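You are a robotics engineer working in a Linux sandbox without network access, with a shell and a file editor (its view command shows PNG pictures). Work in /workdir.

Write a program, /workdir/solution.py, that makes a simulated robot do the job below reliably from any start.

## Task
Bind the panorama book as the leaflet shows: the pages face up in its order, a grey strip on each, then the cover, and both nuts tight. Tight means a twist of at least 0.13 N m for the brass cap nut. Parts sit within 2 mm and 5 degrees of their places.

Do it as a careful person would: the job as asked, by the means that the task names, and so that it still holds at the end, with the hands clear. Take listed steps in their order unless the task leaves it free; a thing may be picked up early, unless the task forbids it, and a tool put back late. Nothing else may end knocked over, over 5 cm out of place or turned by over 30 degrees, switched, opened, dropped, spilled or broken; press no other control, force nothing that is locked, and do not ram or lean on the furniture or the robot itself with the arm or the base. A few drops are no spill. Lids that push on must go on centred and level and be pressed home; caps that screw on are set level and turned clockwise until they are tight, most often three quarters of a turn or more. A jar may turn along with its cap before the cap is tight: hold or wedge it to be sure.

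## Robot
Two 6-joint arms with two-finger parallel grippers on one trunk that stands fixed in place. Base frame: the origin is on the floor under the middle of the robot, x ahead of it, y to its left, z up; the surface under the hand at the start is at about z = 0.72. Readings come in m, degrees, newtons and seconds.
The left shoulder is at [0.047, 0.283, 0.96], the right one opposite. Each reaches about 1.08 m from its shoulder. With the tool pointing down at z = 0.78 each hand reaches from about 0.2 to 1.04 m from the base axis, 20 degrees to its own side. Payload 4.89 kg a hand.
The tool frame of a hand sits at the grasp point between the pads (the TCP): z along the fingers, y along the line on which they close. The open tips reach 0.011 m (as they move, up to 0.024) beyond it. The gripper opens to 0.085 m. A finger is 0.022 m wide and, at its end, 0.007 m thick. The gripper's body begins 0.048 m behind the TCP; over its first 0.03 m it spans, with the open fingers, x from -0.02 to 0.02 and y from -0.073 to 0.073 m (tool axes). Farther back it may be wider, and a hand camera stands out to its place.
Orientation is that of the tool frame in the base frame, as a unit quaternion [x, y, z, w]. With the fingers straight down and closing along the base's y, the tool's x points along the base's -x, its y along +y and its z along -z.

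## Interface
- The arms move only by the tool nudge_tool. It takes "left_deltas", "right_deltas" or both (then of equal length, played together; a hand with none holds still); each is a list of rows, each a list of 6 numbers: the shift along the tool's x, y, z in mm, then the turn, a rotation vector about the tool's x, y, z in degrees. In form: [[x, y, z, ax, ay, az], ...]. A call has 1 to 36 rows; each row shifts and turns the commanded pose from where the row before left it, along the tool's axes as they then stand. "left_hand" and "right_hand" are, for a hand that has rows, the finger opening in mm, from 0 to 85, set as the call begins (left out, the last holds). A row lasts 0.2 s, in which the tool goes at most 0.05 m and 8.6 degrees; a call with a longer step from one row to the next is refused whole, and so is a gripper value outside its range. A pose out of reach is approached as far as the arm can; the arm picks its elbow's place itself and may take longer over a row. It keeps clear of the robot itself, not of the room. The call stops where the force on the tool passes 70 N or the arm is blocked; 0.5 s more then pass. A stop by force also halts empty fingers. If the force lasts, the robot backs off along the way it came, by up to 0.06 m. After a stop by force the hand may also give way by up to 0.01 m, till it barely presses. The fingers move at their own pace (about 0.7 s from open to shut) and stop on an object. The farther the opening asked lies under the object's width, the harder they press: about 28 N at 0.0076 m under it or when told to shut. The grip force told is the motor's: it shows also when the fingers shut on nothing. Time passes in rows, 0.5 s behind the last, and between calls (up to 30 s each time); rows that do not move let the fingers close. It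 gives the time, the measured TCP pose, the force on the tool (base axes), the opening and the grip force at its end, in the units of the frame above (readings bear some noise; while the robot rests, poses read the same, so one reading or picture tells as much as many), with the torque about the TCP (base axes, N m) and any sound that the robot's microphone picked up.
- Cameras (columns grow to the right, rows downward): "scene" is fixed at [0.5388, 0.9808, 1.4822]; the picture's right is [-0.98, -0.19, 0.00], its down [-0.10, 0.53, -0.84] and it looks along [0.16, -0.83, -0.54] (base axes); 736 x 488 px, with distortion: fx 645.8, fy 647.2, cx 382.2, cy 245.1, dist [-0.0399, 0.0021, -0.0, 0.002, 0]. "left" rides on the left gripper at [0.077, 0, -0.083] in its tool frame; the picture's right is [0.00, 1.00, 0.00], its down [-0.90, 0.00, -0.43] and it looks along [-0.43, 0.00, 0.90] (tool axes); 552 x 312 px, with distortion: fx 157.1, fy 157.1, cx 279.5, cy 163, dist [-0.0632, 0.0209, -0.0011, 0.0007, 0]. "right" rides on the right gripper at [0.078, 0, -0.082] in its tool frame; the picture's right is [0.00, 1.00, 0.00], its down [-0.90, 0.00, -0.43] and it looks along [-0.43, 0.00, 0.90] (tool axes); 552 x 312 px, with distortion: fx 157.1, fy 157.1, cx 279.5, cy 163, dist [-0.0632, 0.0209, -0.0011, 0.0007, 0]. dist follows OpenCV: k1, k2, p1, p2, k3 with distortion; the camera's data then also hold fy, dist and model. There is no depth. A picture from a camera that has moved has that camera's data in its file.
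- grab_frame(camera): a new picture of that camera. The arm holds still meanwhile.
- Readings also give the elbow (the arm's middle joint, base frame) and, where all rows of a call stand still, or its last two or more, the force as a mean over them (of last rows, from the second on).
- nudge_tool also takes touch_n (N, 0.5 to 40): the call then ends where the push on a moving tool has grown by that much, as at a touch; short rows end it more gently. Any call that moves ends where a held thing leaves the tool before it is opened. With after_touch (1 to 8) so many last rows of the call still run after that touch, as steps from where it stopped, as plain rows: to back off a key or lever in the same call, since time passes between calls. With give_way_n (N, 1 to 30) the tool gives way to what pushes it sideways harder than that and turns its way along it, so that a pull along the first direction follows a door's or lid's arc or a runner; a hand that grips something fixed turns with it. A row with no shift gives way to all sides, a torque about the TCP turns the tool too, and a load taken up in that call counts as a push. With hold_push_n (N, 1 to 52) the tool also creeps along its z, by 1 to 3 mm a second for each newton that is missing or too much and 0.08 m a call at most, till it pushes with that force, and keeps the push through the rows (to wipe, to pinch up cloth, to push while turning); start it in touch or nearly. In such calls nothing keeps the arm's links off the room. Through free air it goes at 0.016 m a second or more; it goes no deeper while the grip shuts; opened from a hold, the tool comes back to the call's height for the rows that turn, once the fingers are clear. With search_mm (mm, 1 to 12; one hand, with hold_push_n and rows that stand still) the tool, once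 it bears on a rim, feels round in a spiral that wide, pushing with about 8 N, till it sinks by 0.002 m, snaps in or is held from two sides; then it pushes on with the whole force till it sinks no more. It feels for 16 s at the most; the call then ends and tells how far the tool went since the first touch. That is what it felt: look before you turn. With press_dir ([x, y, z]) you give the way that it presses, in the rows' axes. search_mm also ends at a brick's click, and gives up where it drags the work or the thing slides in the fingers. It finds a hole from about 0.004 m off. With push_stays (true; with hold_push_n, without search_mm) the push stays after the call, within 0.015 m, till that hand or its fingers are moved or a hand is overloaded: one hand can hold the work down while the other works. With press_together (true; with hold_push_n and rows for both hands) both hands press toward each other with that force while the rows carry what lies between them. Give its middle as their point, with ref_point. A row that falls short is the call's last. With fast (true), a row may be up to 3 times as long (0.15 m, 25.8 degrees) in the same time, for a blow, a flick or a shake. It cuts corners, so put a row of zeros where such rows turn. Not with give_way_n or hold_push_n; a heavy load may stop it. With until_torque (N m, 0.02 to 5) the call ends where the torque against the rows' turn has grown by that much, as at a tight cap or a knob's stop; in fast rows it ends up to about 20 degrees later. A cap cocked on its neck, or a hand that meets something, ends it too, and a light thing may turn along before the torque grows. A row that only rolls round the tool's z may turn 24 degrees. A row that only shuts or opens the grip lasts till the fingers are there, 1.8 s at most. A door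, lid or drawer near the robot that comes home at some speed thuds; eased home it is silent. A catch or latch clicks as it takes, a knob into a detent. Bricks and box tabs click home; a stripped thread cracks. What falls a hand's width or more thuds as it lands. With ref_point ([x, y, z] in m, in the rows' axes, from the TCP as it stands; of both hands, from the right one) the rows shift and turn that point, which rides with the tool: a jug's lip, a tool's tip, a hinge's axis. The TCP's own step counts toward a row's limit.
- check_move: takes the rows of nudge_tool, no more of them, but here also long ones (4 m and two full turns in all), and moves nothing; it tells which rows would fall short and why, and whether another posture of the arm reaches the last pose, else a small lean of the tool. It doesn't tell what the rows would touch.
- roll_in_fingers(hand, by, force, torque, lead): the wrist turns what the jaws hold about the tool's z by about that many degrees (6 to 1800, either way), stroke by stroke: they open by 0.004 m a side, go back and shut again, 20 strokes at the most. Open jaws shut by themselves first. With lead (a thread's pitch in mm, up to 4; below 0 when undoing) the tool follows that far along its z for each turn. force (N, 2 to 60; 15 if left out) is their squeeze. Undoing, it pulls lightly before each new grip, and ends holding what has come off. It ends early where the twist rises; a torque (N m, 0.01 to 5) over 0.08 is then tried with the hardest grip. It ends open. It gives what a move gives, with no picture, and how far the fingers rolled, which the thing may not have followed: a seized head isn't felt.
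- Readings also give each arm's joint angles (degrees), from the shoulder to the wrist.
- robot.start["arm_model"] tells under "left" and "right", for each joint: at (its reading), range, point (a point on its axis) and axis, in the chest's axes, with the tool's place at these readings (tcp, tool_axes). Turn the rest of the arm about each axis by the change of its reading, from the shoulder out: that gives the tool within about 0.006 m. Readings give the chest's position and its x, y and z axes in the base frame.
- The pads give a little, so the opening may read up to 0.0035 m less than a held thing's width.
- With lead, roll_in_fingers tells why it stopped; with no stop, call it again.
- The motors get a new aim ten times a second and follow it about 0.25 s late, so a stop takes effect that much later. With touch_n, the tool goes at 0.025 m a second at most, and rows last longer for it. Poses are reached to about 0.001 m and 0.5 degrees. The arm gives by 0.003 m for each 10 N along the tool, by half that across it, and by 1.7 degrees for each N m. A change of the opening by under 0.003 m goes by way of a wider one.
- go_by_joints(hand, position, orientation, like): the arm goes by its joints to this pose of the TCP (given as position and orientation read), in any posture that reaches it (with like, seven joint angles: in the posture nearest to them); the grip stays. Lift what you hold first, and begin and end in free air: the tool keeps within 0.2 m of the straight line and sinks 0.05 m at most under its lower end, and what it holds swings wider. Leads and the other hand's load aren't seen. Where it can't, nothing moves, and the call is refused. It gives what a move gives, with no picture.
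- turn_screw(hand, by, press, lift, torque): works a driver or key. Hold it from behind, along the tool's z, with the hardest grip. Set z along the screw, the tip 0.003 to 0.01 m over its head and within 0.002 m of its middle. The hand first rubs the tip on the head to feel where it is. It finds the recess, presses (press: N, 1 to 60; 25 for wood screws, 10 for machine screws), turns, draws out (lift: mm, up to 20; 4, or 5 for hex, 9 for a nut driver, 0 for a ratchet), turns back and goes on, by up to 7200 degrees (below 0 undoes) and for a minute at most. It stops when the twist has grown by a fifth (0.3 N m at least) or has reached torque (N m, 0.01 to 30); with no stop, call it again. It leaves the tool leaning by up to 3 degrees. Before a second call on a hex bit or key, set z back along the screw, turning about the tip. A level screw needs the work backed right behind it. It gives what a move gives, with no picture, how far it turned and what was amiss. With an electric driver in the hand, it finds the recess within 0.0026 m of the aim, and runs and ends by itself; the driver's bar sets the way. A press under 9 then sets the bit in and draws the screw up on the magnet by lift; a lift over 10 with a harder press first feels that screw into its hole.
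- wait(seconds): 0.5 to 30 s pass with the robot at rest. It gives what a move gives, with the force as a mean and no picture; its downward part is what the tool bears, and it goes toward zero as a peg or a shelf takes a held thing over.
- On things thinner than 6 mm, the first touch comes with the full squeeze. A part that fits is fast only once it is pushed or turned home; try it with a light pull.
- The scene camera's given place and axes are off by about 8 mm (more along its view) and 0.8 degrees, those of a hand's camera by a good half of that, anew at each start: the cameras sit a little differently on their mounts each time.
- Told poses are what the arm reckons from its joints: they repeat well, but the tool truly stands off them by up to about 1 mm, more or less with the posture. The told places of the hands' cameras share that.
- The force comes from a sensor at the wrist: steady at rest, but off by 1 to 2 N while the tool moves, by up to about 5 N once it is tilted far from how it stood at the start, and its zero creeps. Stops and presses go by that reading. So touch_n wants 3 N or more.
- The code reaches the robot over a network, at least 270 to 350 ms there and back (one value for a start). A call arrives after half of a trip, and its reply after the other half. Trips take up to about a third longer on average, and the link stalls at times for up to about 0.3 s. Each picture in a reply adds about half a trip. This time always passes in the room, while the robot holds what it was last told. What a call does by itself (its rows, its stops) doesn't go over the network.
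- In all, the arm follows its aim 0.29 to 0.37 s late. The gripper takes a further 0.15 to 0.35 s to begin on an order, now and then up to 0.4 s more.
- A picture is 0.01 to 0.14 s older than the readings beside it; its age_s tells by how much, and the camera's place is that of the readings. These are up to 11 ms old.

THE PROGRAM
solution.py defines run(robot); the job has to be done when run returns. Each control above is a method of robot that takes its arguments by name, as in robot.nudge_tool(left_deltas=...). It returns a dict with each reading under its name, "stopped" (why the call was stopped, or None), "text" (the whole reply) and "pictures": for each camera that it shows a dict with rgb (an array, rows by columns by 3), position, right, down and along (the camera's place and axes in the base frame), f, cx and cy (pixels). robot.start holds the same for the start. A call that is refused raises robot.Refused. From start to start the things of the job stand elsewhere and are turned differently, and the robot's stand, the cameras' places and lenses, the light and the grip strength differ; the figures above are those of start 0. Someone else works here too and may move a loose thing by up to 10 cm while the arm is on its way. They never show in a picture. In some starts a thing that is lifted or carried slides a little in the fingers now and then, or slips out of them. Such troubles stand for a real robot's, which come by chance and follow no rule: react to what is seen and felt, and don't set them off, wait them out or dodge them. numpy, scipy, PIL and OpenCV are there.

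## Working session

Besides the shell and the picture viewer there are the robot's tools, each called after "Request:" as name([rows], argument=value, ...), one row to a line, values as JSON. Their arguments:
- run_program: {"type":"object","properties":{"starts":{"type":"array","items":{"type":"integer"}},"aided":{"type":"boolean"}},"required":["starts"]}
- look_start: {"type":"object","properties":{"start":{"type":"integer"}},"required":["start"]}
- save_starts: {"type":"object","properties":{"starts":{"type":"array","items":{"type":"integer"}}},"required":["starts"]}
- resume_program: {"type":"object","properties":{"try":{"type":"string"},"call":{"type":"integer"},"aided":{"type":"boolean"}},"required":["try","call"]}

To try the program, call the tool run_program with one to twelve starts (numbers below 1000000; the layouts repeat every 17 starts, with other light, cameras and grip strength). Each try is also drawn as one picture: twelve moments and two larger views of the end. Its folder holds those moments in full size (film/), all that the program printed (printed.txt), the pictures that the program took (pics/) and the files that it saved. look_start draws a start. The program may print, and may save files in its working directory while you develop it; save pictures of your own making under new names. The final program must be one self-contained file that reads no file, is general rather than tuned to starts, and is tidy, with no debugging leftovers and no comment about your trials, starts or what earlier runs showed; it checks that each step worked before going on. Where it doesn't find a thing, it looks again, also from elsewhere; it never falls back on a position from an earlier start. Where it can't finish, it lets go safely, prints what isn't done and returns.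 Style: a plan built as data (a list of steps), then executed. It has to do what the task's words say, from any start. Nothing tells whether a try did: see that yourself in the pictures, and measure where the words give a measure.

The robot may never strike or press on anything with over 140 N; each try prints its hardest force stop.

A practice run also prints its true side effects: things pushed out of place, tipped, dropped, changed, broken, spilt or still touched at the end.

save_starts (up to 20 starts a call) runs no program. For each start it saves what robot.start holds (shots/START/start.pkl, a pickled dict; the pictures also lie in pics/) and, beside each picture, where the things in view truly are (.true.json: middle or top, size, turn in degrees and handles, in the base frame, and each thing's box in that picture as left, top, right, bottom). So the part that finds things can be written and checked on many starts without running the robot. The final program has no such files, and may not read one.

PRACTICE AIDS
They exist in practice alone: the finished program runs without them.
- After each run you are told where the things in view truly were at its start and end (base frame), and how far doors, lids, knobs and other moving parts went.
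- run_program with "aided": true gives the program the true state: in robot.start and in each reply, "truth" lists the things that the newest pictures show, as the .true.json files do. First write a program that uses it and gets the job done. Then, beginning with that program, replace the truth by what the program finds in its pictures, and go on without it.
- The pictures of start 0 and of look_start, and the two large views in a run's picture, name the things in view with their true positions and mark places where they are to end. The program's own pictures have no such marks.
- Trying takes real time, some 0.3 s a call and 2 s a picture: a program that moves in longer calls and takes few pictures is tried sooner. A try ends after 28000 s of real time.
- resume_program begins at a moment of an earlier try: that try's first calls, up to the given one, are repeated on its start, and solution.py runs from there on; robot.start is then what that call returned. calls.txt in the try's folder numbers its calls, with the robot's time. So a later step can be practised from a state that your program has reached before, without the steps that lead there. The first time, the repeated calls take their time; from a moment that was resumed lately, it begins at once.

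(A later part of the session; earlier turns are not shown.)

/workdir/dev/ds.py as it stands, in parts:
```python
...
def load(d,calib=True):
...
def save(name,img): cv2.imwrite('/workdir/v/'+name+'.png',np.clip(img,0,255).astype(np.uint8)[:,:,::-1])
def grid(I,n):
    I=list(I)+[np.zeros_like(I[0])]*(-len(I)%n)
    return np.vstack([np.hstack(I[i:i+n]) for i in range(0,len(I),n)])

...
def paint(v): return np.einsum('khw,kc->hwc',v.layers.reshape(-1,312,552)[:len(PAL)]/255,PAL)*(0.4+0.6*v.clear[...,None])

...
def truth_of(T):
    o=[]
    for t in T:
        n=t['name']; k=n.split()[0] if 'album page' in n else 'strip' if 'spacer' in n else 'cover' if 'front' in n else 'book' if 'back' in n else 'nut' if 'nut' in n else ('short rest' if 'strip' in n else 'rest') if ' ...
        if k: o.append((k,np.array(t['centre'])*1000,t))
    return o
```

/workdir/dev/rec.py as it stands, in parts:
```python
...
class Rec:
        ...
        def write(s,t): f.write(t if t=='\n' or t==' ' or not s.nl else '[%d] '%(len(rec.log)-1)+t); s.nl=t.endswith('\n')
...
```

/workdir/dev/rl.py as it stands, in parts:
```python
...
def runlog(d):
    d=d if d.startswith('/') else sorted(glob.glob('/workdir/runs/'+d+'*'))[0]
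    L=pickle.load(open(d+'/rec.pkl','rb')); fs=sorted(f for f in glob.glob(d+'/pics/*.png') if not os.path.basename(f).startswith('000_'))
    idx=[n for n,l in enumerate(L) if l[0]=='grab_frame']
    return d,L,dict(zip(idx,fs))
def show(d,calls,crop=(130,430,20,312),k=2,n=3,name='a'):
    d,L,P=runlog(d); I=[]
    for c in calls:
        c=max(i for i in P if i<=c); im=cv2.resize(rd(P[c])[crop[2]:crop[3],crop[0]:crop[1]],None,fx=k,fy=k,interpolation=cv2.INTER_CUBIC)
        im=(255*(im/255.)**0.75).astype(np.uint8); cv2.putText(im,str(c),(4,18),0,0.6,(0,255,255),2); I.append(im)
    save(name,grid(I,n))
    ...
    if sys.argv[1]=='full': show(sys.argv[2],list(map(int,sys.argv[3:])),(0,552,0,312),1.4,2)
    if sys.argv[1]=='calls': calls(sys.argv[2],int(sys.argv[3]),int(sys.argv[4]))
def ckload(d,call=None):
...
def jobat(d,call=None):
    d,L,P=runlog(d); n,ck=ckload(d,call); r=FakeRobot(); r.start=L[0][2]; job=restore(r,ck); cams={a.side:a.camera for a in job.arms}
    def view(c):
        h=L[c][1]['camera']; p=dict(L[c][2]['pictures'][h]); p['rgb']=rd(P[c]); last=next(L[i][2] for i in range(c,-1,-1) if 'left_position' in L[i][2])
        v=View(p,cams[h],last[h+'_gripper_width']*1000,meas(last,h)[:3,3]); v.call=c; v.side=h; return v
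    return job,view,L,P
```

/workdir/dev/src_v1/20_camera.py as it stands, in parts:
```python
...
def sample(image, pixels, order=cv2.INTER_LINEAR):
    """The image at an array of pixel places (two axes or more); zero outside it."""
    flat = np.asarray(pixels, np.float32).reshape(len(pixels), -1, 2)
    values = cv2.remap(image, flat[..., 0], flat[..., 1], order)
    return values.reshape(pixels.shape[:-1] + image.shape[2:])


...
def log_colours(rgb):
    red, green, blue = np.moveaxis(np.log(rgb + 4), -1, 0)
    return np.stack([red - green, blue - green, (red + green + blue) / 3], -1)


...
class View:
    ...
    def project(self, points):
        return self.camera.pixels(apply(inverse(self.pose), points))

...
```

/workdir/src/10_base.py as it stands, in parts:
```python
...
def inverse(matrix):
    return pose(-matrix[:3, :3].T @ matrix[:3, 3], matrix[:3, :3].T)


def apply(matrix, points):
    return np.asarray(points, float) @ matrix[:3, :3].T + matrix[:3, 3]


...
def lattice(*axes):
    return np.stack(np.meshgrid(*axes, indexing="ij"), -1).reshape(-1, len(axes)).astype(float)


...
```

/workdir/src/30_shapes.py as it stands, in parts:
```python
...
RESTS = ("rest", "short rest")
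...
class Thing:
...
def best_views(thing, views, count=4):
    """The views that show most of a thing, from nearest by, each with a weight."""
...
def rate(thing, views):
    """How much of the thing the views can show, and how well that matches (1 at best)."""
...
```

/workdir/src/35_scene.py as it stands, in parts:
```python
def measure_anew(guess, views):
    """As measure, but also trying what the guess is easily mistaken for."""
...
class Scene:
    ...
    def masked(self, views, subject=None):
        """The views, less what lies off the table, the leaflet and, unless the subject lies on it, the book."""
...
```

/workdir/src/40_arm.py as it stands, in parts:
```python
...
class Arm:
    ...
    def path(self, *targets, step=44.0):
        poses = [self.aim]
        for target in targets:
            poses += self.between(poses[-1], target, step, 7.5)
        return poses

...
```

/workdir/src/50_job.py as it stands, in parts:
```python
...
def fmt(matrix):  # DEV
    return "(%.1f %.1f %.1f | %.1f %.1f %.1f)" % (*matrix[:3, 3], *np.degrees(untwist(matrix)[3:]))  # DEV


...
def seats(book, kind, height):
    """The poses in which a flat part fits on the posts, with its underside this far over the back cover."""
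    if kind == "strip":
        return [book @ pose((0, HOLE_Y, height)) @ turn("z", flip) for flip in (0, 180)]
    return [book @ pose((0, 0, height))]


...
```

```bash
cd /workdir; sed -n 176,208p runs/013_start11/out.txt | cut -c1-170; echo; sed -n 61,72p runs/013_start6/out.txt | cut -c1-170; sed -n 112,133p runs/013_start6/out.txt | cut -c1-170;  sed -n 158,192p runs/013_start6/out.txt | cut -c1-170; echo; sed -n 105,204p runs/013_start3/out.txt | grep -v "held\|moves" | cut -c1-170
```

```text
[309] inspect r strip [ 678. -173.  722.] -> [([677.6, -173.4, 721.8], 0, 0.7)]
[309]   moves [('str', -173, 'r', 'd', 9.9), ('str', -173, 'l', 'd', 11.3), ('str', 41, 'l', 'd', 13.5), ('str', 41, 'r', 'd', 13.7)]
[309] drag strip right (677.6 -173.4 720.0 | 0.0 0.0 174.4) [ -2. -20.   0.] (0.0 3.0 27.5 | -0.0 -0.0 -0.0)
[311]     home [[0.6, 0.1, 12.6]]
[313]     home [[-0.6, -0.8, 0.0]]
[314]   touch True (-0.1 1.2 0.0 | -0.1 -0.3 -0.2)
[315]   dragged (0.1 19.6 0.3 | 0.1 -0.2 -0.2) [0.1 3.8 6.1] None
[320] inspect r strip [ 676. -193.  722.] -> [([677.5, -187.1, 721.8], 0, 0.75)]
[320]   moves [('str', -187, 'r', 'g', -0.7), ('str', -187, 'l', 'g', 1.0), ('str', 41, 'l', 'd', 13.5), ('str', 41, 'r', 'd', 13.7)]
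[320] pick strip right (677.5 -187.1 720.0 | 0.0 0.0 174.6) 0.75 cost 0.8 w 16/22 True (-5.0 -0.0 24.3 | 0.0 -0.0 0.0)
[322]   last look (0.6 0.1 0.0 | 0.0 0.0 0.0) 1.00 0.70
[324]   feel True (0.7 1.1 0.1 | 0.1 -0.0 -0.1) growth 0.3
[327]   grip 16.1 20.1 (0.8 1.0 -1.2 | 0.1 -0.0 -0.1) [-0.5  0.  -0.1]
[329]     held (0.3 0.0 0.2 | 0.0 0.0 -0.2) (0.2 -0.0 0.3 | -1.1 0.1 -0.2) met 29 30 0.71
[331]     held (-0.5 0.2 0.7 | -0.1 0.2 -0.2) (-0.8 0.1 1.8 | -2.4 1.0 -0.2) met 31 31 0.72
[331]     home [[0.4, 0.1, 6.2], [0.1, 0.1, 5.6]]
[333]     held (-0.4 0.1 0.6 | -0.1 0.2 -0.1) (-0.7 0.2 1.4 | 0.8 0.7 -0.2) met 29 30 0.69
[333]     home [[-0.2, -0.4, 0.4], [0.2, -0.4, -0.2]]
[335]     held (-0.4 0.2 0.5 | -0.1 0.2 -0.2) (-0.6 0.2 1.1 | -1.0 0.6 -0.3) met 31 31 0.72
[335]     home [[-0.2, 0.2, -0.3], [-0.5, 0.2, 0.3]]
[337]     held (-0.5 0.2 0.6 | -0.1 0.2 -0.2) (-0.7 0.2 1.2 | 0.3 0.6 -0.3) met 30 31 0.69
[337]     home [[-0.2, -0.1, 0.2], [0.3, -0.1, 0.1]]
[339]     held (-0.0 0.1 0.6 | -0.1 0.3 -0.2) (-0.4 0.2 1.3 | 0.8 0.9 -0.3) met 31 32 0.70
[339]   down False [[-0.2, 0.3, -7.3], [0.3, 0.3, -7.7]] [-0.2  0.7  0.8]
[340]   seated False 20.3 (-0.1 -0.3 -20.3 | -0.3 0.0 -0.3) [0.3 0.6 1.1]
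[346] inspect r strip [860. -50. 760.] -> [([857.5, -50.3, 759.9], 2, 0.47)]
[346]   seat [ 2.8 90.5  0.6] (0.5 -2.3 -0.5 | -0.1 -3.6 179.5)
[346]   seat [2.7 0.5 0.6] (-0.5 2.3 -0.5 | -2.3 0.1 -0.5)
[346] TROUBLE the strip part does not lie flat on the posts
[347]   seat [ 2.8 90.5  0.6] (0.5 -2.3 -0.5 | -0.1 -3.6 179.5)
[347]   seat [2.7 0.5 0.6] (-0.5 2.3 -0.5 | -2.3 0.1 -0.5)
[347]   moves []
[380] survey [('cov', 628, -378, 1.2), ('pur', 766, 217, 1.0), ('str', 963, 43, 0.5), ('str', 857, -50, 0.5), ('nut', 802, 62, 0.9), ('nut', 804, -179, 0.7), ('sho', 692,

[121] == step thread yellow
[121]   moves [('yel', -280, 'r', 'g', -0.5), ('yel', -280, 'l', 'g', 0.9)]
[126] inspect r yellow [ 734. -281.  740.] -> [([734.3, -281.4, 740.3], 1, 0.96)]
[126]   moves [('yel', -281, 'r', 'g', -2.5), ('yel', -281, 'l', 'g', -0.2)]
[126] pick yellow right (734.4 -281.4 737.5 | 0.4 -0.5 -90.6) 0.96 cost 0.0 w 56/66 False (-0.0 -0.0 18.3 | 0.0 -0.0 -0.0)
[128]   last look (-0.2 -0.3 0.0 | 0.0 -0.0 -0.1) 1.00 0.94
[130]   feel False (-0.3 -1.1 0.2 | -0.1 0.1 0.1) growth 2.4
[132]   grip 56.2 17.8 (-0.3 -1.1 0.1 | -0.1 0.1 0.1) [-0.9 -0.1  1.6]
[133] TROUBLE the right arm stopped: stopped in row 6 (right hand): the held thing left the tool; the commanded pose is now the measured one
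[138] inspect r yellow [ 733. -281.  740.] -> [([742.3, -281.5, 740.2], 1, 0.96)]
[138]   moves [('yel', -281, 'r', 'g', -2.4), ('yel', -281, 'l', 'g', 0.0)]
[138] pick yellow right (742.3 -281.6 737.5 | 0.5 -0.6 -91.1) 0.96 cost 0.1 w 56/66 True (-10.0 0.0 18.3 | -0.0 -0.0 0.0)
[190] == step thread green
[190]   moves [('gre', 271, 'l', 'g', 0.2), ('gre', 271, 'r', 'g', 2.8)]
[195] inspect l green [692. 271. 735.] -> [([692.2, 271.3, 734.6], 19, 0.95)]
[195]   moves [('gre', 271, 'l', 'g', -0.8), ('gre', 271, 'r', 'g', 2.4)]
[195] pick green left (692.3 270.4 732.0 | -2.7 30.1 176.7) 0.95 cost 0.8 w 56/66 True (-2.4 1.5 18.8 | 12.5 -7.8 -179.0)
[197]   last look (0.1 0.1 0.0 | -0.0 -0.0 -0.0) 1.00 0.94
[199]   feel True (-0.1 -0.2 3.0 | -0.0 0.0 0.1) growth 2.4
[202]   grip 56.5 19.5 (-0.3 -0.9 -0.4 | -0.4 0.2 -0.0) [0.  0.9 2.4]
[204]     held (-1.2 0.2 -0.0 | 1.8 0.3 0.3) (-1.1 0.2 -0.1 | 2.1 0.4 0.3) met 87 87 0.95
[204] put down green (701.5 195.2 737.0 | 0.0 0.0 94.9) roll -7 raised 0.0
[206]     held (-1.1 0.1 -0.2 | 1.8 0.5 0.2) (-1.1 0.2 -0.2 | 2.1 0.5 0.2) met 85 85 0.90
[209]   moves [('gre', 195, 'l', 'g', -0.5), ('gre', 195, 'r', 'g', -0.1)]
[213] inspect l green [701. 196. 739.] -> [([700.6, 196.0, 739.3], 1, 0.96)]
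[213]   moves [('gre', 196, 'l', 'g', -1.5), ('gre', 196, 'r', 'g', -0.1)]
[213] pick green left (700.6 196.0 736.6 | 0.5 0.6 95.0) 0.96 cost 0.0 w 56/66 False (-0.0 -0.0 18.3 | -0.0 -0.0 0.0)
[215]   last look (-0.1 -0.2 0.0 | -0.0 -0.0 -0.0) 1.00 0.93
[217]   feel False (-0.3 -0.7 0.1 | 0.1 0.1 0.1) growth 2.4
[219]   grip 56.2 18.3 (-0.3 -0.7 0.1 | 0.1 0.1 0.1) [-0.6  0.5  0.5]
[221]     held (0.2 0.2 0.5 | 0.0 -0.3 0.0) (0.2 0.2 0.5 | -0.1 -0.4 0.0) met 85 86 0.90
[222] TROUBLE the left arm stopped: stopped in row 23 (left hand): the held thing left the tool; the commanded pose is now the measured one
[227] inspect l green [807.   7. 783.] -> []
[227]   moves [('gre', 46, 'l', 'g', 0.0), ('gre', 46, 'r', 'g', 0.1)]
[263]   grip 16.6 18.0 (-0.3 -0.0 -0.7 | 0.1 -0.2 0.1) [-1.2  0.   0.4]
[265]     held (-0.6 0.0 0.0 | 0.4 -0.1 -0.3) (-0.6 -0.0 0.1 | -0.7 -0.2 -0.3) met 43 42 0.87
[267]     held (-0.8 -0.1 -0.2 | 0.4 -0.1 -0.2) (-0.8 0.0 -0.5 | 2.3 0.1 -0.2) met 34 36 0.77
[267]     home [[-0.6, -0.7, 6.5], [-0.7, -0.7, 6.4]]
[269]     held (-0.7 -0.2 0.1 | 0.6 -0.3 -0.2) (-0.7 -0.1 0.1 | 2.1 -0.4 -0.3) met 36 37 0.81
[269]     home [[0.0, 0.4, -0.1], [-0.1, 0.4, 0.0]]
[271]     held (-0.8 -0.2 0.4 | 0.4 -0.5 -0.2) (-2.4 -0.1 -0.4 | 0.6 -1.3 -0.2) met 35 34 0.78
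[271]     home [[0.3, -0.7, -0.1], [0.2, -0.7, 0.5]]
[273]     held (-0.6 -0.2 -0.1 | 0.3 0.1 -0.2) (-0.5 -0.2 -0.4 | -0.2 0.6 -0.2) met 37 37 0.80
[273]     home [[-0.2, 0.3, 0.2], [-0.2, 0.3, -1.2]]
[275]     held (-0.6 -0.2 0.4 | 0.4 -0.2 -0.2) (-0.7 -0.2 0.9 | 2.2 -0.9 -0.2) met 33 33 0.82
[275]   down False [[-0.2, 0.2, -7.5], [-0.2, 0.2, -8.3]] [0.1 0.5 0.2]
[276]   seated False 23.9 (-0.4 0.1 -23.6 | -0.0 0.6 0.0) [-0.2  0.2 -0.1]
[282] inspect l strip [859. -51. 756.] -> [([858.4, -50.7, 756.2], 0, 0.81)]
[282]   seat [2.7 1.2 0.6] (1.2 -2.3 0.5 | 0.3 -0.1 -0.5)
[282]   seat [ 2.5 91.2  0.6] (-1.2 2.3 0.5 | 0.2 0.5 179.5)
[282] TROUBLE the strip part does not lie flat on the posts
[283]   seat [2.7 1.2 0.6] (1.2 -2.3 0.5 | 0.3 -0.1 -0.5)
[283]   seat [ 2.5 91.2  0.6] (-1.2 2.3 0.5 | 0.2 0.5 179.5)
[283]   moves [('str', -50, 'r', 'g', 18.1)]
[288] inspect r strip [858. -51. 756.] -> [([860.4, -49.6, 756.4], 0, 0.54)]
[288]   moves [('str', -49, 'r', 'g', 12.3), ('str', -49, 'l', 'g', 14.6)]
[288] pick strip right (860.4 -49.6 754.6 | -0.1 0.2 -90.1) 0.54 cost 12.5 w 16/19 True (25.0 4.1 24.9 | -10.0 -0.0 0.0)
[290]   last look (-0.2 -0.3 0.0 | -0.0 -0.0 0.6) 1.00 0.50
[291]     home [[-0.5, -0.5, 7.2]]
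[293]     home [[0.0, -0.4, -0.0]]
[294]   feel True (-1.4 -0.7 0.2 | -0.0 0.2 -0.0) growth 0.1
[297]   grip 11.2 1.0 (-1.0 0.2 -1.1 | -0.2 0.2 -0.0) [ 2.6 -0.4  1.7]
[298] TROUBLE the fingers missed the strip part
[299]   seat [0.5 0.2 0.7] (0.2 -0.4 0.6 | -0.1 0.1 -0.2)
[299]   seat [ 0.4 90.2  0.7] (-0.2 0.4 0.6 | -0.1 -0.2 179.8)
[299]   moves [('str', -49, 'l', 'g', 14.6), ('str', -49, 'r', 'g', 17.3)]
[304] inspect l strip [860. -50. 756.] -> [([857.9, -51.0, 756.1], 1, 0.8)]
[304]   moves []
[338] survey [('pur', 659, 28, 1.0), ('blu', 809, -332, 1.0), ('cov', 624, -263, 1.2), ('str', 621, -100, 0.6), ('str', 858, -51, 0.8), ('nut', 902, -2, 0.4), ('nut', 930

[178]     home [[1.0, -0.7, -0.5], [0.2, -0.7, -0.2]]
[180]     home [[-0.7, 0.6, 0.8], [-0.1, 0.6, 0.4]]
[182]     home [[1.0, 0.2, -0.4], [0.8, 0.2, -0.7]]
[184]     home [[-1.4, -0.2, -0.3], [-0.7, -0.2, -0.1]]
[186]     home [[1.1, -0.2, 0.8], [0.4, -0.2, 0.7]]
[188]     home [[-0.8, 0.1, -0.8], [-0.4, 0.1, -0.6]]
[191]   down False [[1.1, 0.1, -7.3], [0.5, 0.1, -8.2]] [ 0.1 -0.1 -0.1]
[192]   seated False 30.3 (-0.5 1.2 -29.6 | -0.0 0.6 -0.4) [ 0.6 -0.4  0.2]
[198] inspect l strip [859.   0. 748.] -> [([859.9, 2.2, 748.7], 2, 0.74)]
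[198]   seat [1.  3.3 0.5] (-3.3 -0.6 0.0 | -1.8 -0.7 -0.6)
[198]   seat [ 1.1 93.2  0.5] (3.3 0.6 0.0 | 1.0 -2.8 179.4)
[198] TROUBLE the strip part does not lie flat on the posts
[199]   seat [1.  3.3 0.5] (-3.3 -0.6 0.0 | -1.8 -0.7 -0.6)
[199]   seat [ 1.1 93.2  0.5] (3.3 0.6 0.0 | 1.0 -2.8 179.4)
[204] inspect r strip [860.   2. 749.] -> []
[209] inspect l strip [656.   4. 734.] -> [([655.8, 4.1, 733.7], 17, 0.87)]
[209] pick strip left (655.3 4.1 732.0 | 11.8 13.6 79.5) 0.87 cost 2.5 w 16/26 True (-38.4 0.0 26.3 | -0.0 -8.0 0.0)
[211]   last look (-0.6 0.1 0.0 | -0.0 0.0 0.1) 1.00 0.85
[213]   feel False (0.2 -0.7 2.4 | -0.2 0.1 0.1) growth 0.5
[215]   grip 16.0 15.6 (0.7 -0.7 0.1 | -0.2 0.1 0.1) [ 0.3 -0.2  0.4]
[219]     home [[-0.2, -1.3, 5.9], [-0.2, -1.3, 5.7]]
[221]     home [[0.4, 0.2, 0.1], [0.0, 0.2, 0.1]]
[223]     home [[0.2, 0.0, 0.1], [-0.1, 0.0, -0.0]]
[225]   down False [[-0.1, -0.8, -8.6], [-0.2, -0.8, -8.4]] [ 0.3 -0.7  0.4]
[226]   seated False 30.0 (1.7 -0.0 -30.2 | -0.3 -0.2 -0.1) [0.4 0.  0.1]
[232] inspect l strip [859.   0. 748.] -> [([859.2, 1.8, 751.5], 1, 0.8)]
[232]   seat [1.3 2.9 3.1] (-2.9 -1.2 2.7 | 0.4 -0.4 0.2)
[232]   seat [ 1.3 92.9  3.1] (2.9 1.2 2.7 | -0.7 -0.7 -179.8)
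[232] TROUBLE the strip part does not lie flat on the posts
[233]   seat [1.3 2.9 3.1] (-2.9 -1.2 2.7 | 0.4 -0.4 0.2)
[233]   seat [ 1.3 92.9  3.1] (2.9 1.2 2.7 | -0.7 -0.7 -179.8)
[233] pick strip left (859.3 1.8 749.7 | 0.0 -0.7 -89.8) 0.80 cost 0.4 w 16/26 True (5.0 0.2 25.1 | -0.4 -0.0 0.0)
[235]   last look (0.6 -0.3 0.0 | -0.0 -0.0 0.2) 1.00 0.74
[237]   feel True (-0.6 0.4 0.9 | 0.1 -0.1 0.3) growth 0.5
[240]   grip 16.0 13.8 (-1.2 1.1 -0.4 | 0.0 -0.2 0.3) [ 0.4 -0.1  0.4]
[244]     home [[-0.2, 0.2, 6.1], [0.1, 0.2, 6.0]]
[246]     home [[0.2, 0.4, 0.0], [-0.3, 0.4, 0.2]]
[248]     home [[-0.1, 0.4, -0.0], [0.2, 0.4, -0.3]]
[250]     home [[0.4, -0.8, -0.0], [-0.1, -0.8, 0.2]]
[252]     home [[-0.1, 0.6, -0.1], [0.2, 0.6, 0.1]]
[254]     home [[0.1, -0.7, 0.0], [0.4, -0.7, 0.4]]
[256]     home [[-0.2, 0.1, 0.5], [-0.6, 0.1, 0.3]]
[258]     home [[-0.3, 0.6, 0.1], [0.1, 0.6, -0.3]]
[261]   down False [[0.5, -0.5, -7.5], [0.2, -0.5, -8.0]] [ 0.5 -0.3  0.3]
[262]   seated False 30.4 (-0.9 -0.5 -30.3 | 0.0 0.3 0.2) [ 0.1  0.2 -0.2]
[268] inspect l strip [859.   0. 748.] -> [([859.9, -0.1, 751.2], 1, 0.8)]
[268]   seat [ 0.6 90.9  2.6] (-0.9 -0.5 2.5 | -0.1 1.2 -179.8)
[268]   seat [0.7 0.9 2.6] (0.9 0.5 2.5 | -0.7 -0.1 0.2)
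[268]   posts (0.3 0.5 0.0 | 0.0 0.0 0.4)
[268] == step thread green
[272] inspect l green [661. 146. 738.] -> [([661.4, 146.2, 738.1], 0, 0.96)]
[272] pick green left (661.5 146.2 735.3 | 0.3 -0.1 -88.6) 0.96 cost 0.0 w 56/66 False (0.0 -0.0 18.3 | -0.0 -0.0 0.0)
[274]   last look (0.1 0.0 0.0 | 0.0 -0.0 0.0) 1.00 0.95
[276]   feel False (-0.4 0.3 -0.8 | 0.1 0.1 -0.1) growth 2.4
[278]   grip 56.0 12.8 (-0.4 0.3 -0.9 | 0.1 0.1 -0.1) [ 0.2 -0.4 -0.8]
[282]     home [[0.5, -0.0, 7.1], [0.3, -0.0, 7.2]]
[284]     home [[-1.2, 0.2, -0.1], [-1.3, 0.2, -0.2]]
[286]     home [[0.6, 0.1, 0.1], [0.5, 0.1, 0.0]]
[288]     home [[0.2, 0.3, -0.5], [0.9, 0.3, 0.0]]
[290]     home [[-0.3, -0.6, -0.5], [-0.4, -0.6, -0.6]]
[292]     home [[0.4, 0.1, 1.1], [0.2, 0.1, 0.5]]
[294]   down False [[0.1, 0.4, -6.4], [-0.1, 0.4, -6.9]] [ 0.1 -0.8 -0.6]
[295]   seated True 28.7 (-0.1 0.7 -27.2 | 0.4 0.2 -0.1) [ 0.  -0.4  0.5]
[301] inspect l green [839.   0. 753.] -> [([839.7, 1.9, 755.3], 5, 0.91)]
[301]   seat [0.7 2.9 3.7] (-3.0 -0.5 2.1 | 4.6 -0.0 -0.1)
```

```bash
cd /workdir/dev; python3 - <<'E'
f='rl.py'; s=open(f).read()
s=s.replace("    idx=[n for n,l in enumerate(L) if l[0]=='grab_frame']\n","    idx=[n for n,l in enumerate(L) if l[0]=='grab_frame']\n    if len(fs)>len(idx): fs=fs[len(L[0][2]['pictures']):]\n")
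s=s.replace("    if sys.argv[1]=='calls'","""    if sys.argv[1]=='truth':
        d,L,P=runlog(sys.argv[2])
        for c in map(int,sys.argv[3:]):
            c=max(i for i in P if i<=c); print(c,[(k[:5],*(x.round().astype(int).tolist()),round(t['yaw']),round(t['tilt'])) for k,x,t in truth_of(L[c][2].get('truth') or []) if k not in RESTS+('leaflet',)])
    if sys.argv[1]=='calls'""")
open(f,'w').write(s)
E
python3 rl.py truth 013_start3 156 196 198 204 232 268 301; python3 rl.py truth 013_start11 346;  python3 rl.py truth 013_start6 282; python3 rl.py show 013_start3 196 198 202 204 232 301; python3 - <<'E'
import sys; sys.path.insert(0,'/workdir/dev')
from rl import *
show('013_start11',[344,346],name='b')
import json
d,L,P=runlog('013_start3'); print(L[198][2]['truth'][0])
E
grep "book\|posts" ../runs/013_start3/out.txt ../runs/013_start6/out.txt ../runs/013_start11/out.txt -h| grep -v TROU | cut -c1-120
```

```text
156 [('red', 840, 0, 744, -90, 0), ('strip', 656, 3, 735, -100, 16), ('yello', 841, 0, 749, -90, 0), ('strip', 700, 122, 731, 171, 8), ('green', 662, 146, 740, -89, 0), ('strip', 861, 0, 745, 90, 0), ('blue', 917, -83, 723, -91, 0), ('strip', 605, 142, 722, 84, 0), ('purpl', 745, 274, 738, -85, 6), ('strip', 628, -165, 731, -117, 41), ('cover', 827, -331, 734, -96, 9), ('nut', 816, -101, 726, 12, 0), ('nut', 899, 40, 726, -138, 0), ('book', 841, 0, 757, -90, 0)]
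196 [('red', 840, 0, 744, -90, 0), ('strip', 656, 3, 735, -100, 16), ('yello', 841, 0, 749, -90, 0), ('strip', 700, 122, 731, 171, 8), ('green', 662, 146, 740, -89, 0), ('strip', 861, 0, 745, 90, 0), ('blue', 917, -83, 723, -91, 0), ('strip', 861, 1, 750, -90, 0), ('purpl', 745, 274, 738, -85, 6), ('strip', 628, -165, 731, -117, 41), ('cover', 827, -331, 734, -96, 9), ('nut', 816, -101, 726, 12, 0), ('nut', 899, 40, 726, -138, 0), ('book', 841, 0, 757, -90, 0)]
198 [('red', 840, 0, 744, -90, 0), ('strip', 656, 3, 735, -100, 16), ('yello', 841, 0, 749, -90, 0), ('strip', 700, 122, 731, 171, 8), ('green', 662, 146, 740, -89, 0), ('strip', 861, 0, 745, 90, 0), ('blue', 917, -83, 723, -91, 0), ('strip', 861, 1, 750, -90, 0), ('purpl', 745, 274, 738, -85, 6), ('strip', 628, -165, 731, -117, 41), ('cover', 827, -331, 734, -96, 9), ('nut', 816, -101, 726, 12, 0), ('nut', 899, 40, 726, -138, 0), ('book', 841, 0, 757, -90, 0)]
204 [('red', 840, 0, 744, -90, 0), ('strip', 656, 3, 735, -100, 16), ('yello', 841, 0, 749, -90, 0), ('strip', 700, 122, 731, 171, 8), ('green', 662, 146, 740, -89, 0), ('strip', 861, 0, 745, 90, 0), ('blue', 917, -83, 723, -91, 0), ('strip', 861, 1, 750, -90, 0), ('purpl', 745, 274, 738, -85, 6), ('strip', 628, -165, 731, -117, 41), ('cover', 827, -331, 734, -96, 9), ('nut', 816, -101, 726, 12, 0), ('nut', 899, 40, 726, -138, 0), ('book', 841, 0, 757, -90, 0)]
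232 [('red', 840, 0, 744, -90, 0), ('strip', 860, 0, 754, 90, 0), ('yello', 840, 0, 749, -90, 0), ('strip', 700, 122, 731, 171, 8), ('green', 662, 146, 740, -89, 0), ('strip', 860, 0, 745, 90, 0), ('blue', 917, -83, 723, -91, 0), ('strip', 860, 1, 750, -90, 0), ('purpl', 745, 274, 738, -85, 6), ('strip', 628, -165, 731, -117, 40), ('cover', 827, -331, 734, -96, 9), ('nut', 816, -101, 726, 12, 0), ('nut', 899, 40, 726, -138, 0), ('book', 840, 0, 757, -90, 0)]
268 [('red', 840, -1, 744, -89, 0), ('strip', 860, -1, 754, -90, 0), ('yello', 840, -1, 749, -90, 0), ('strip', 700, 122, 731, 171, 8), ('green', 662, 146, 740, -89, 0), ('strip', 860, -1, 745, 91, 0), ('blue', 917, -83, 723, -91, 0), ('strip', 860, 0, 750, -90, 0), ('purpl', 745, 274, 738, -85, 6), ('strip', 628, -165, 731, -117, 40), ('cover', 827, -331, 734, -96, 9), ('nut', 816, -101, 726, 12, 0), ('nut', 899, 40, 726, -138, 0), ('book', 840, -1, 757, -90, 0)]
301 [('red', 840, 0, 744, -89, 0), ('strip', 860, -1, 754, -90, 0), ('yello', 840, 0, 749, -90, 0), ('strip', 700, 122, 731, 171, 8), ('green', 840, 1, 757, -90, 5), ('strip', 860, 0, 745, 91, 0), ('blue', 917, -83, 723, -91, 0), ('strip', 860, 0, 750, -90, 0), ('purpl', 745, 274, 738, -85, 6), ('strip', 628, -165, 731, -117, 40), ('cover', 827, -331, 734, -96, 9), ('nut', 816, -101, 726, 12, 0), ('nut', 899, 40, 726, -138, 0), ('book', 840, 0, 757, -90, 0)]
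346 [('red', 839, -50, 744, -90, 0), ('strip', 859, -51, 745, -90, 0), ('yello', 840, -51, 749, -90, 0), ('strip', 860, -50, 750, 90, 0), ('green', 840, -50, 755, -90, 0), ('strip', 860, -50, 761, -90, 0), ('blue', 839, -50, 760, -90, 0), ('strip', 962, 43, 722, 91, 0), ('purpl', 765, 217, 740, -100, 0), ('strip', 860, -50, 756, -90, 0), ('cover', 628, -379, 739, 98, 14), ('nut', 803, 62, 726, 170, 0), ('nut', 805, -179, 726, 121, 0), ('book', 840, -50, 757, -90, 0)]
282 [('red', 840, -50, 744, -90, 0), ('strip', 859, -51, 745, 90, 0), ('yello', 840, -50, 749, -90, 0), ('strip', 860, -50, 756, 90, 0), ('green', 840, -50, 755, -90, 0), ('strip', 621, -100, 722, 91, 0), ('blue', 809, -333, 739, -91, 7), ('strip', 781, -56, 728, 91, 59), ('purpl', 660, 29, 739, 176, 6), ('strip', 860, -50, 750, -90, 0), ('cover', 623, -264, 739, -65, 0), ('nut', 933, 53, 726, -52, 0), ('nut', 902, -3, 726, 28, 0), ('book', 840, -50, 757, -90, 0)]
{'name': 'red album page', 'centre': [0.84, 0.0, 0.744], 'size': [0.14, 0.056, 0.006], 'yaw': -90.0, 'tilt': 0, 'foot_top_z': [0.741, 0.746]}
[42] book left (839.3 0.4 738.8 | -0.0 -0.0 -90.1) 1.93 (0.1 -0.2 0.0 | 0.0 0.0 -0.0)
[51] book right (840.4 -1.1 739.5 | -0.0 -0.0 -90.0) 1.95 (-0.0 -0.2 0.0 | 0.0 0.0 -0.0)
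[87]   posts (-0.5 0.5 0.0 | 0.0 0.0 0.2)
[127]   posts (-0.2 0.0 0.0 | 0.0 0.0 0.0)
[158]   posts (-0.1 0.4 0.0 | 0.0 0.0 0.3)
[268]   posts (0.3 0.5 0.0 | 0.0 0.0 0.4)
[502] Stopped: the green part does not lie flat on the posts. Not done: thread green; thread strip; thread blue; thread 
[42] book left (839.1 -51.1 740.9 | -0.0 -0.0 -90.2) 1.92 (-0.1 -0.2 0.0 | 0.0 0.0 -0.1)
[51] book right (840.8 -49.5 741.0 | 0.0 0.0 -89.8) 1.94 (-0.0 -0.0 0.0 | 0.0 0.0 0.1)
[90]   posts (0.1 0.1 0.0 | 0.0 0.0 0.1)
[121]   posts (-0.0 0.2 0.0 | 0.0 0.0 0.2)
[163]   posts (-0.1 0.4 0.0 | 0.0 0.0 -0.3)
[190]   posts (0.1 0.3 0.0 | 0.0 0.0 0.1)
[252]   posts (-0.1 -0.1 0.0 | 0.0 0.0 0.2)
[42] book left (840.3 -50.8 740.9 | -0.0 -0.0 -90.1) 1.94 (-0.2 -0.1 0.0 | 0.0 0.0 -0.0)
[51] book right (839.9 -49.8 740.2 | -0.0 -0.0 -90.1) 1.96 (-0.1 -0.1 0.0 | 0.0 0.0 0.0)
[90]   posts (-0.2 0.1 0.0 | 0.0 0.0 -0.0)
[118]   posts (-0.1 -0.2 0.0 | 0.0 0.0 0.1)
[146]   posts (0.3 -0.3 0.0 | 0.0 0.0 -0.1)
[177]   posts (-0.1 0.1 0.0 | 0.0 0.0 0.3)
[215]   posts (0.3 0.1 0.0 | 0.0 0.0 -0.0)
[240]   posts (0.3 -0.1 0.0 | 0.0 0.0 -0.2)
[265]   posts (0.3 -0.3 0.0 | 0.0 0.0 0.1)
```

View /workdir/v/a.png

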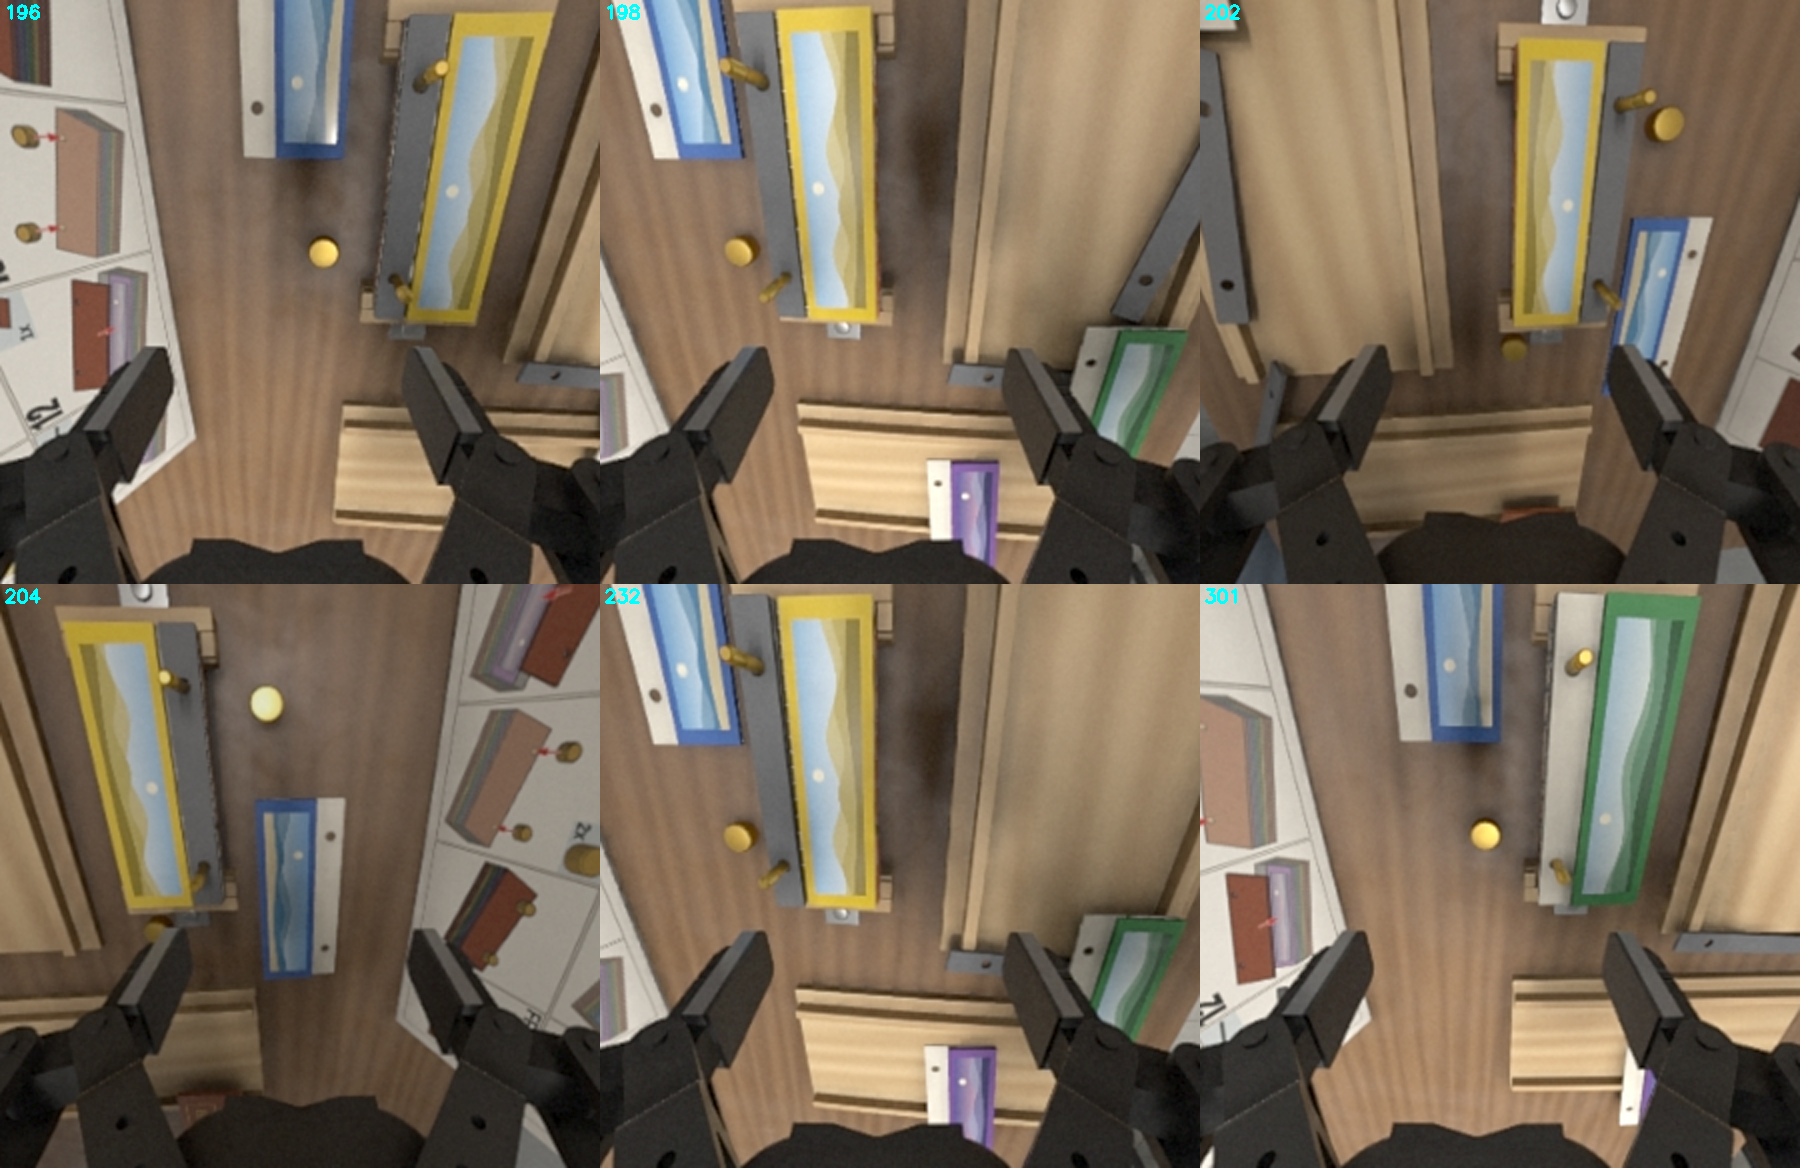

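```bash
cd /workdir/dev; cat > t18.py <<'E'
from rl import *
job,view,L,P=jobat('013_start3',204)
vs=[view(202),view(204)]; t=Thing('strip',seats(job.books['right'],'strip',7.5)[0]); m=job.scene.masked(vs,t)
print(rate(t,m)); s=measure_anew(t,m); print(s.score,fmt(inverse(t.pose)@s.pose))
for v in vs:
    px=v.project(apply(t.pose,lattice(range(-60,61,20),[0],[3.5])))[None]; print((log_colours(sample(v.rgb,px))-v.camera.tone)[0].T)
job2,view2,_,_=jobat('013_start11',346)
save('a',grid([cv2.resize(x[:,100:450],None,fx=1.3,fy=1.3) for v in vs+[view2(344),view2(346)] for x in (v.rgb,paint(v))],4))
# stats over all surveys
R=pickle.load(open('cache/ref.pkl','rb'))
for s in range(17):
    V,cams,T,_=load(s); out=[]
    for h in V:
        A=[]
        for k,p,sc in R[s]:
            if k!='strip' or sc<0.55: continue
            t=Thing(k,p)
            for w,v in best_views(t,V[h],6):
                px=v.project(apply(p,lattice((-60,-30,-15,0,15,30,60),[0],[3.5])))[None]; ok=sample(v.clear,px)[0]>0.99
                A.append((log_colours(sample(cv2.GaussianBlur(v.rgb,(0,0),1),px))-v.camera.tone)[0][ok])
        if A: A=np.vstack(A); out.append('%s n%3d med %s lo %s hi %s'%(h[0],len(A),np.median(A,0),np.percentile(A,10,0),np.percentile(A,90,0)))
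    print(s,' | '.join(out))
E
python3 t18.py
```

```text
(np.float64(1.0), np.float64(0.435600743983177))
0.47825742319669007 (-0.9 0.2 0.2 | -2.4 0.0 -0.4)
[[-0.23 -0.19 -0.21 -0.21 -0.22 -0.22 -0.22]
 [ 0.19  0.22  0.19  0.21  0.23  0.18  0.21]
 [ 0.32 -0.1   0.33  0.32  0.31  0.19  0.09]]
[[-0.22 -0.2  -0.2  -0.19 -0.22 -0.18 -0.22]
 [ 0.2   0.2   0.21  0.22  0.21  0.17  0.2 ]
 [ 0.22 -0.18  0.2   0.2   0.17 -0.   -0.16]]
0 l n155 med [-0.25  0.27 -0.07] lo [-0.26  0.25 -0.31] hi [-0.23  0.27  0.13] | r n153 med [-0.22  0.23  0.2 ] lo [-0.23  0.22 -0.07] hi [-0.22  0.24  0.29]
1 l n199 med [-0.25  0.27 -0.05] lo [-0.26  0.26 -0.38] hi [-0.24  0.28  0.2 ] | r n133 med [-0.22  0.22  0.21] lo [-0.22  0.18  0.1 ] hi [-0.17  0.23  0.29]
2 l n164 med [-0.25  0.26 -0.12] lo [-0.25  0.24 -0.45] hi [-0.23  0.27  0.1 ] | r n134 med [-0.23  0.23  0.21] lo [-0.24  0.22  0.14] hi [-0.22  0.24  0.29]
3 l n152 med [-0.25  0.26 -0.2 ] lo [-0.26  0.25 -0.46] hi [-0.24  0.27  0.05] | r n134 med [-0.22  0.22  0.12] lo [-0.23  0.2  -0.07] hi [-0.2   0.22  0.26]
4 l n112 med [-0.25  0.25 -0.07] lo [-0.25  0.24 -0.34] hi [-0.23  0.27  0.1 ] | r n124 med [-0.23  0.23  0.16] lo [-0.24  0.21 -0.18] hi [-0.22  0.24  0.27]
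5 l n103 med [-0.23  0.24  0.1 ] lo [-0.25  0.2  -0.02] hi [-0.19  0.26  0.22] | r n208 med [-0.23  0.24 -0.01] lo [-0.24  0.22 -0.31] hi [-0.22  0.25  0.25]
6 l n161 med [-0.26  0.27 -0.01] lo [-0.26  0.26 -0.21] hi [-0.25  0.28  0.15] | r n135 med [-0.23  0.24  0.19] lo [-0.24  0.23 -0.04] hi [-0.22  0.25  0.33]
7 l n161 med [-0.24  0.25 -0.2 ] lo [-0.24  0.23 -0.62] hi [-0.23  0.26  0.06] | r n102 med [-0.21  0.2   0.15] lo [-0.21  0.19 -0.04] hi [-0.2   0.21  0.23]
8 l n120 med [-0.25  0.26 -0.04] lo [-0.25  0.25 -0.27] hi [-0.24  0.26  0.15] | r n 81 med [-0.23  0.23  0.23] lo [-0.24  0.22  0.14] hi [-0.22  0.24  0.31]
9 l n142 med [-0.24  0.25 -0.04] lo [-0.25  0.24 -0.24] hi [-0.23  0.26  0.12] | r n144 med [-0.21  0.21  0.17] lo [-0.22  0.2  -0.17] hi [-0.2   0.22  0.34]
10 l n152 med [-0.25  0.27  0.05] lo [-0.26  0.27 -0.02] hi [-0.24  0.28  0.2 ] | r n128 med [-0.23  0.24  0.09] lo [-0.24  0.22 -0.14] hi [-0.22  0.25  0.27]
11 l n151 med [-0.24  0.26 -0.03] lo [-0.26  0.24 -0.34] hi [-0.22  0.28  0.14] | r n 84 med [-0.22  0.22  0.13] lo [-0.22  0.21 -0.14] hi [-0.21  0.23  0.27]
12 l n154 med [-0.25  0.26  0.09] lo [-0.26  0.25 -0.01] hi [-0.24  0.27  0.19] | r n173 med [-0.23  0.23  0.19] lo [-0.24  0.22  0.02] hi [-0.22  0.24  0.29]
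13 l n114 med [-0.25  0.26 -0.06] lo [-0.25  0.24 -0.3 ] hi [-0.24  0.27  0.14] | r n161 med [-0.23  0.23  0.17] lo [-0.23  0.21 -0.13] hi [-0.21  0.24  0.33]
14 l n168 med [-0.25  0.27 -0.01] lo [-0.26  0.26 -0.21] hi [-0.24  0.27  0.22] | r n 86 med [-0.22  0.22  0.12] lo [-0.23  0.21 -0.07] hi [-0.21  0.23  0.2 ]
15 l n151 med [-0.26  0.28 -0.05] lo [-0.27  0.27 -0.27] hi [-0.25  0.29  0.19] | r n142 med [-0.22  0.23  0.17] lo [-0.23  0.22 -0.11] hi [-0.21  0.25  0.3 ]
16 l n157 med [-0.26  0.28 -0.04] lo [-0.27  0.26 -0.36] hi [-0.24  0.29  0.2 ] | r n130 med [-0.21  0.22  0.18] lo [-0.22  0.21  0.06] hi [-0.2   0.22  0.27]
```

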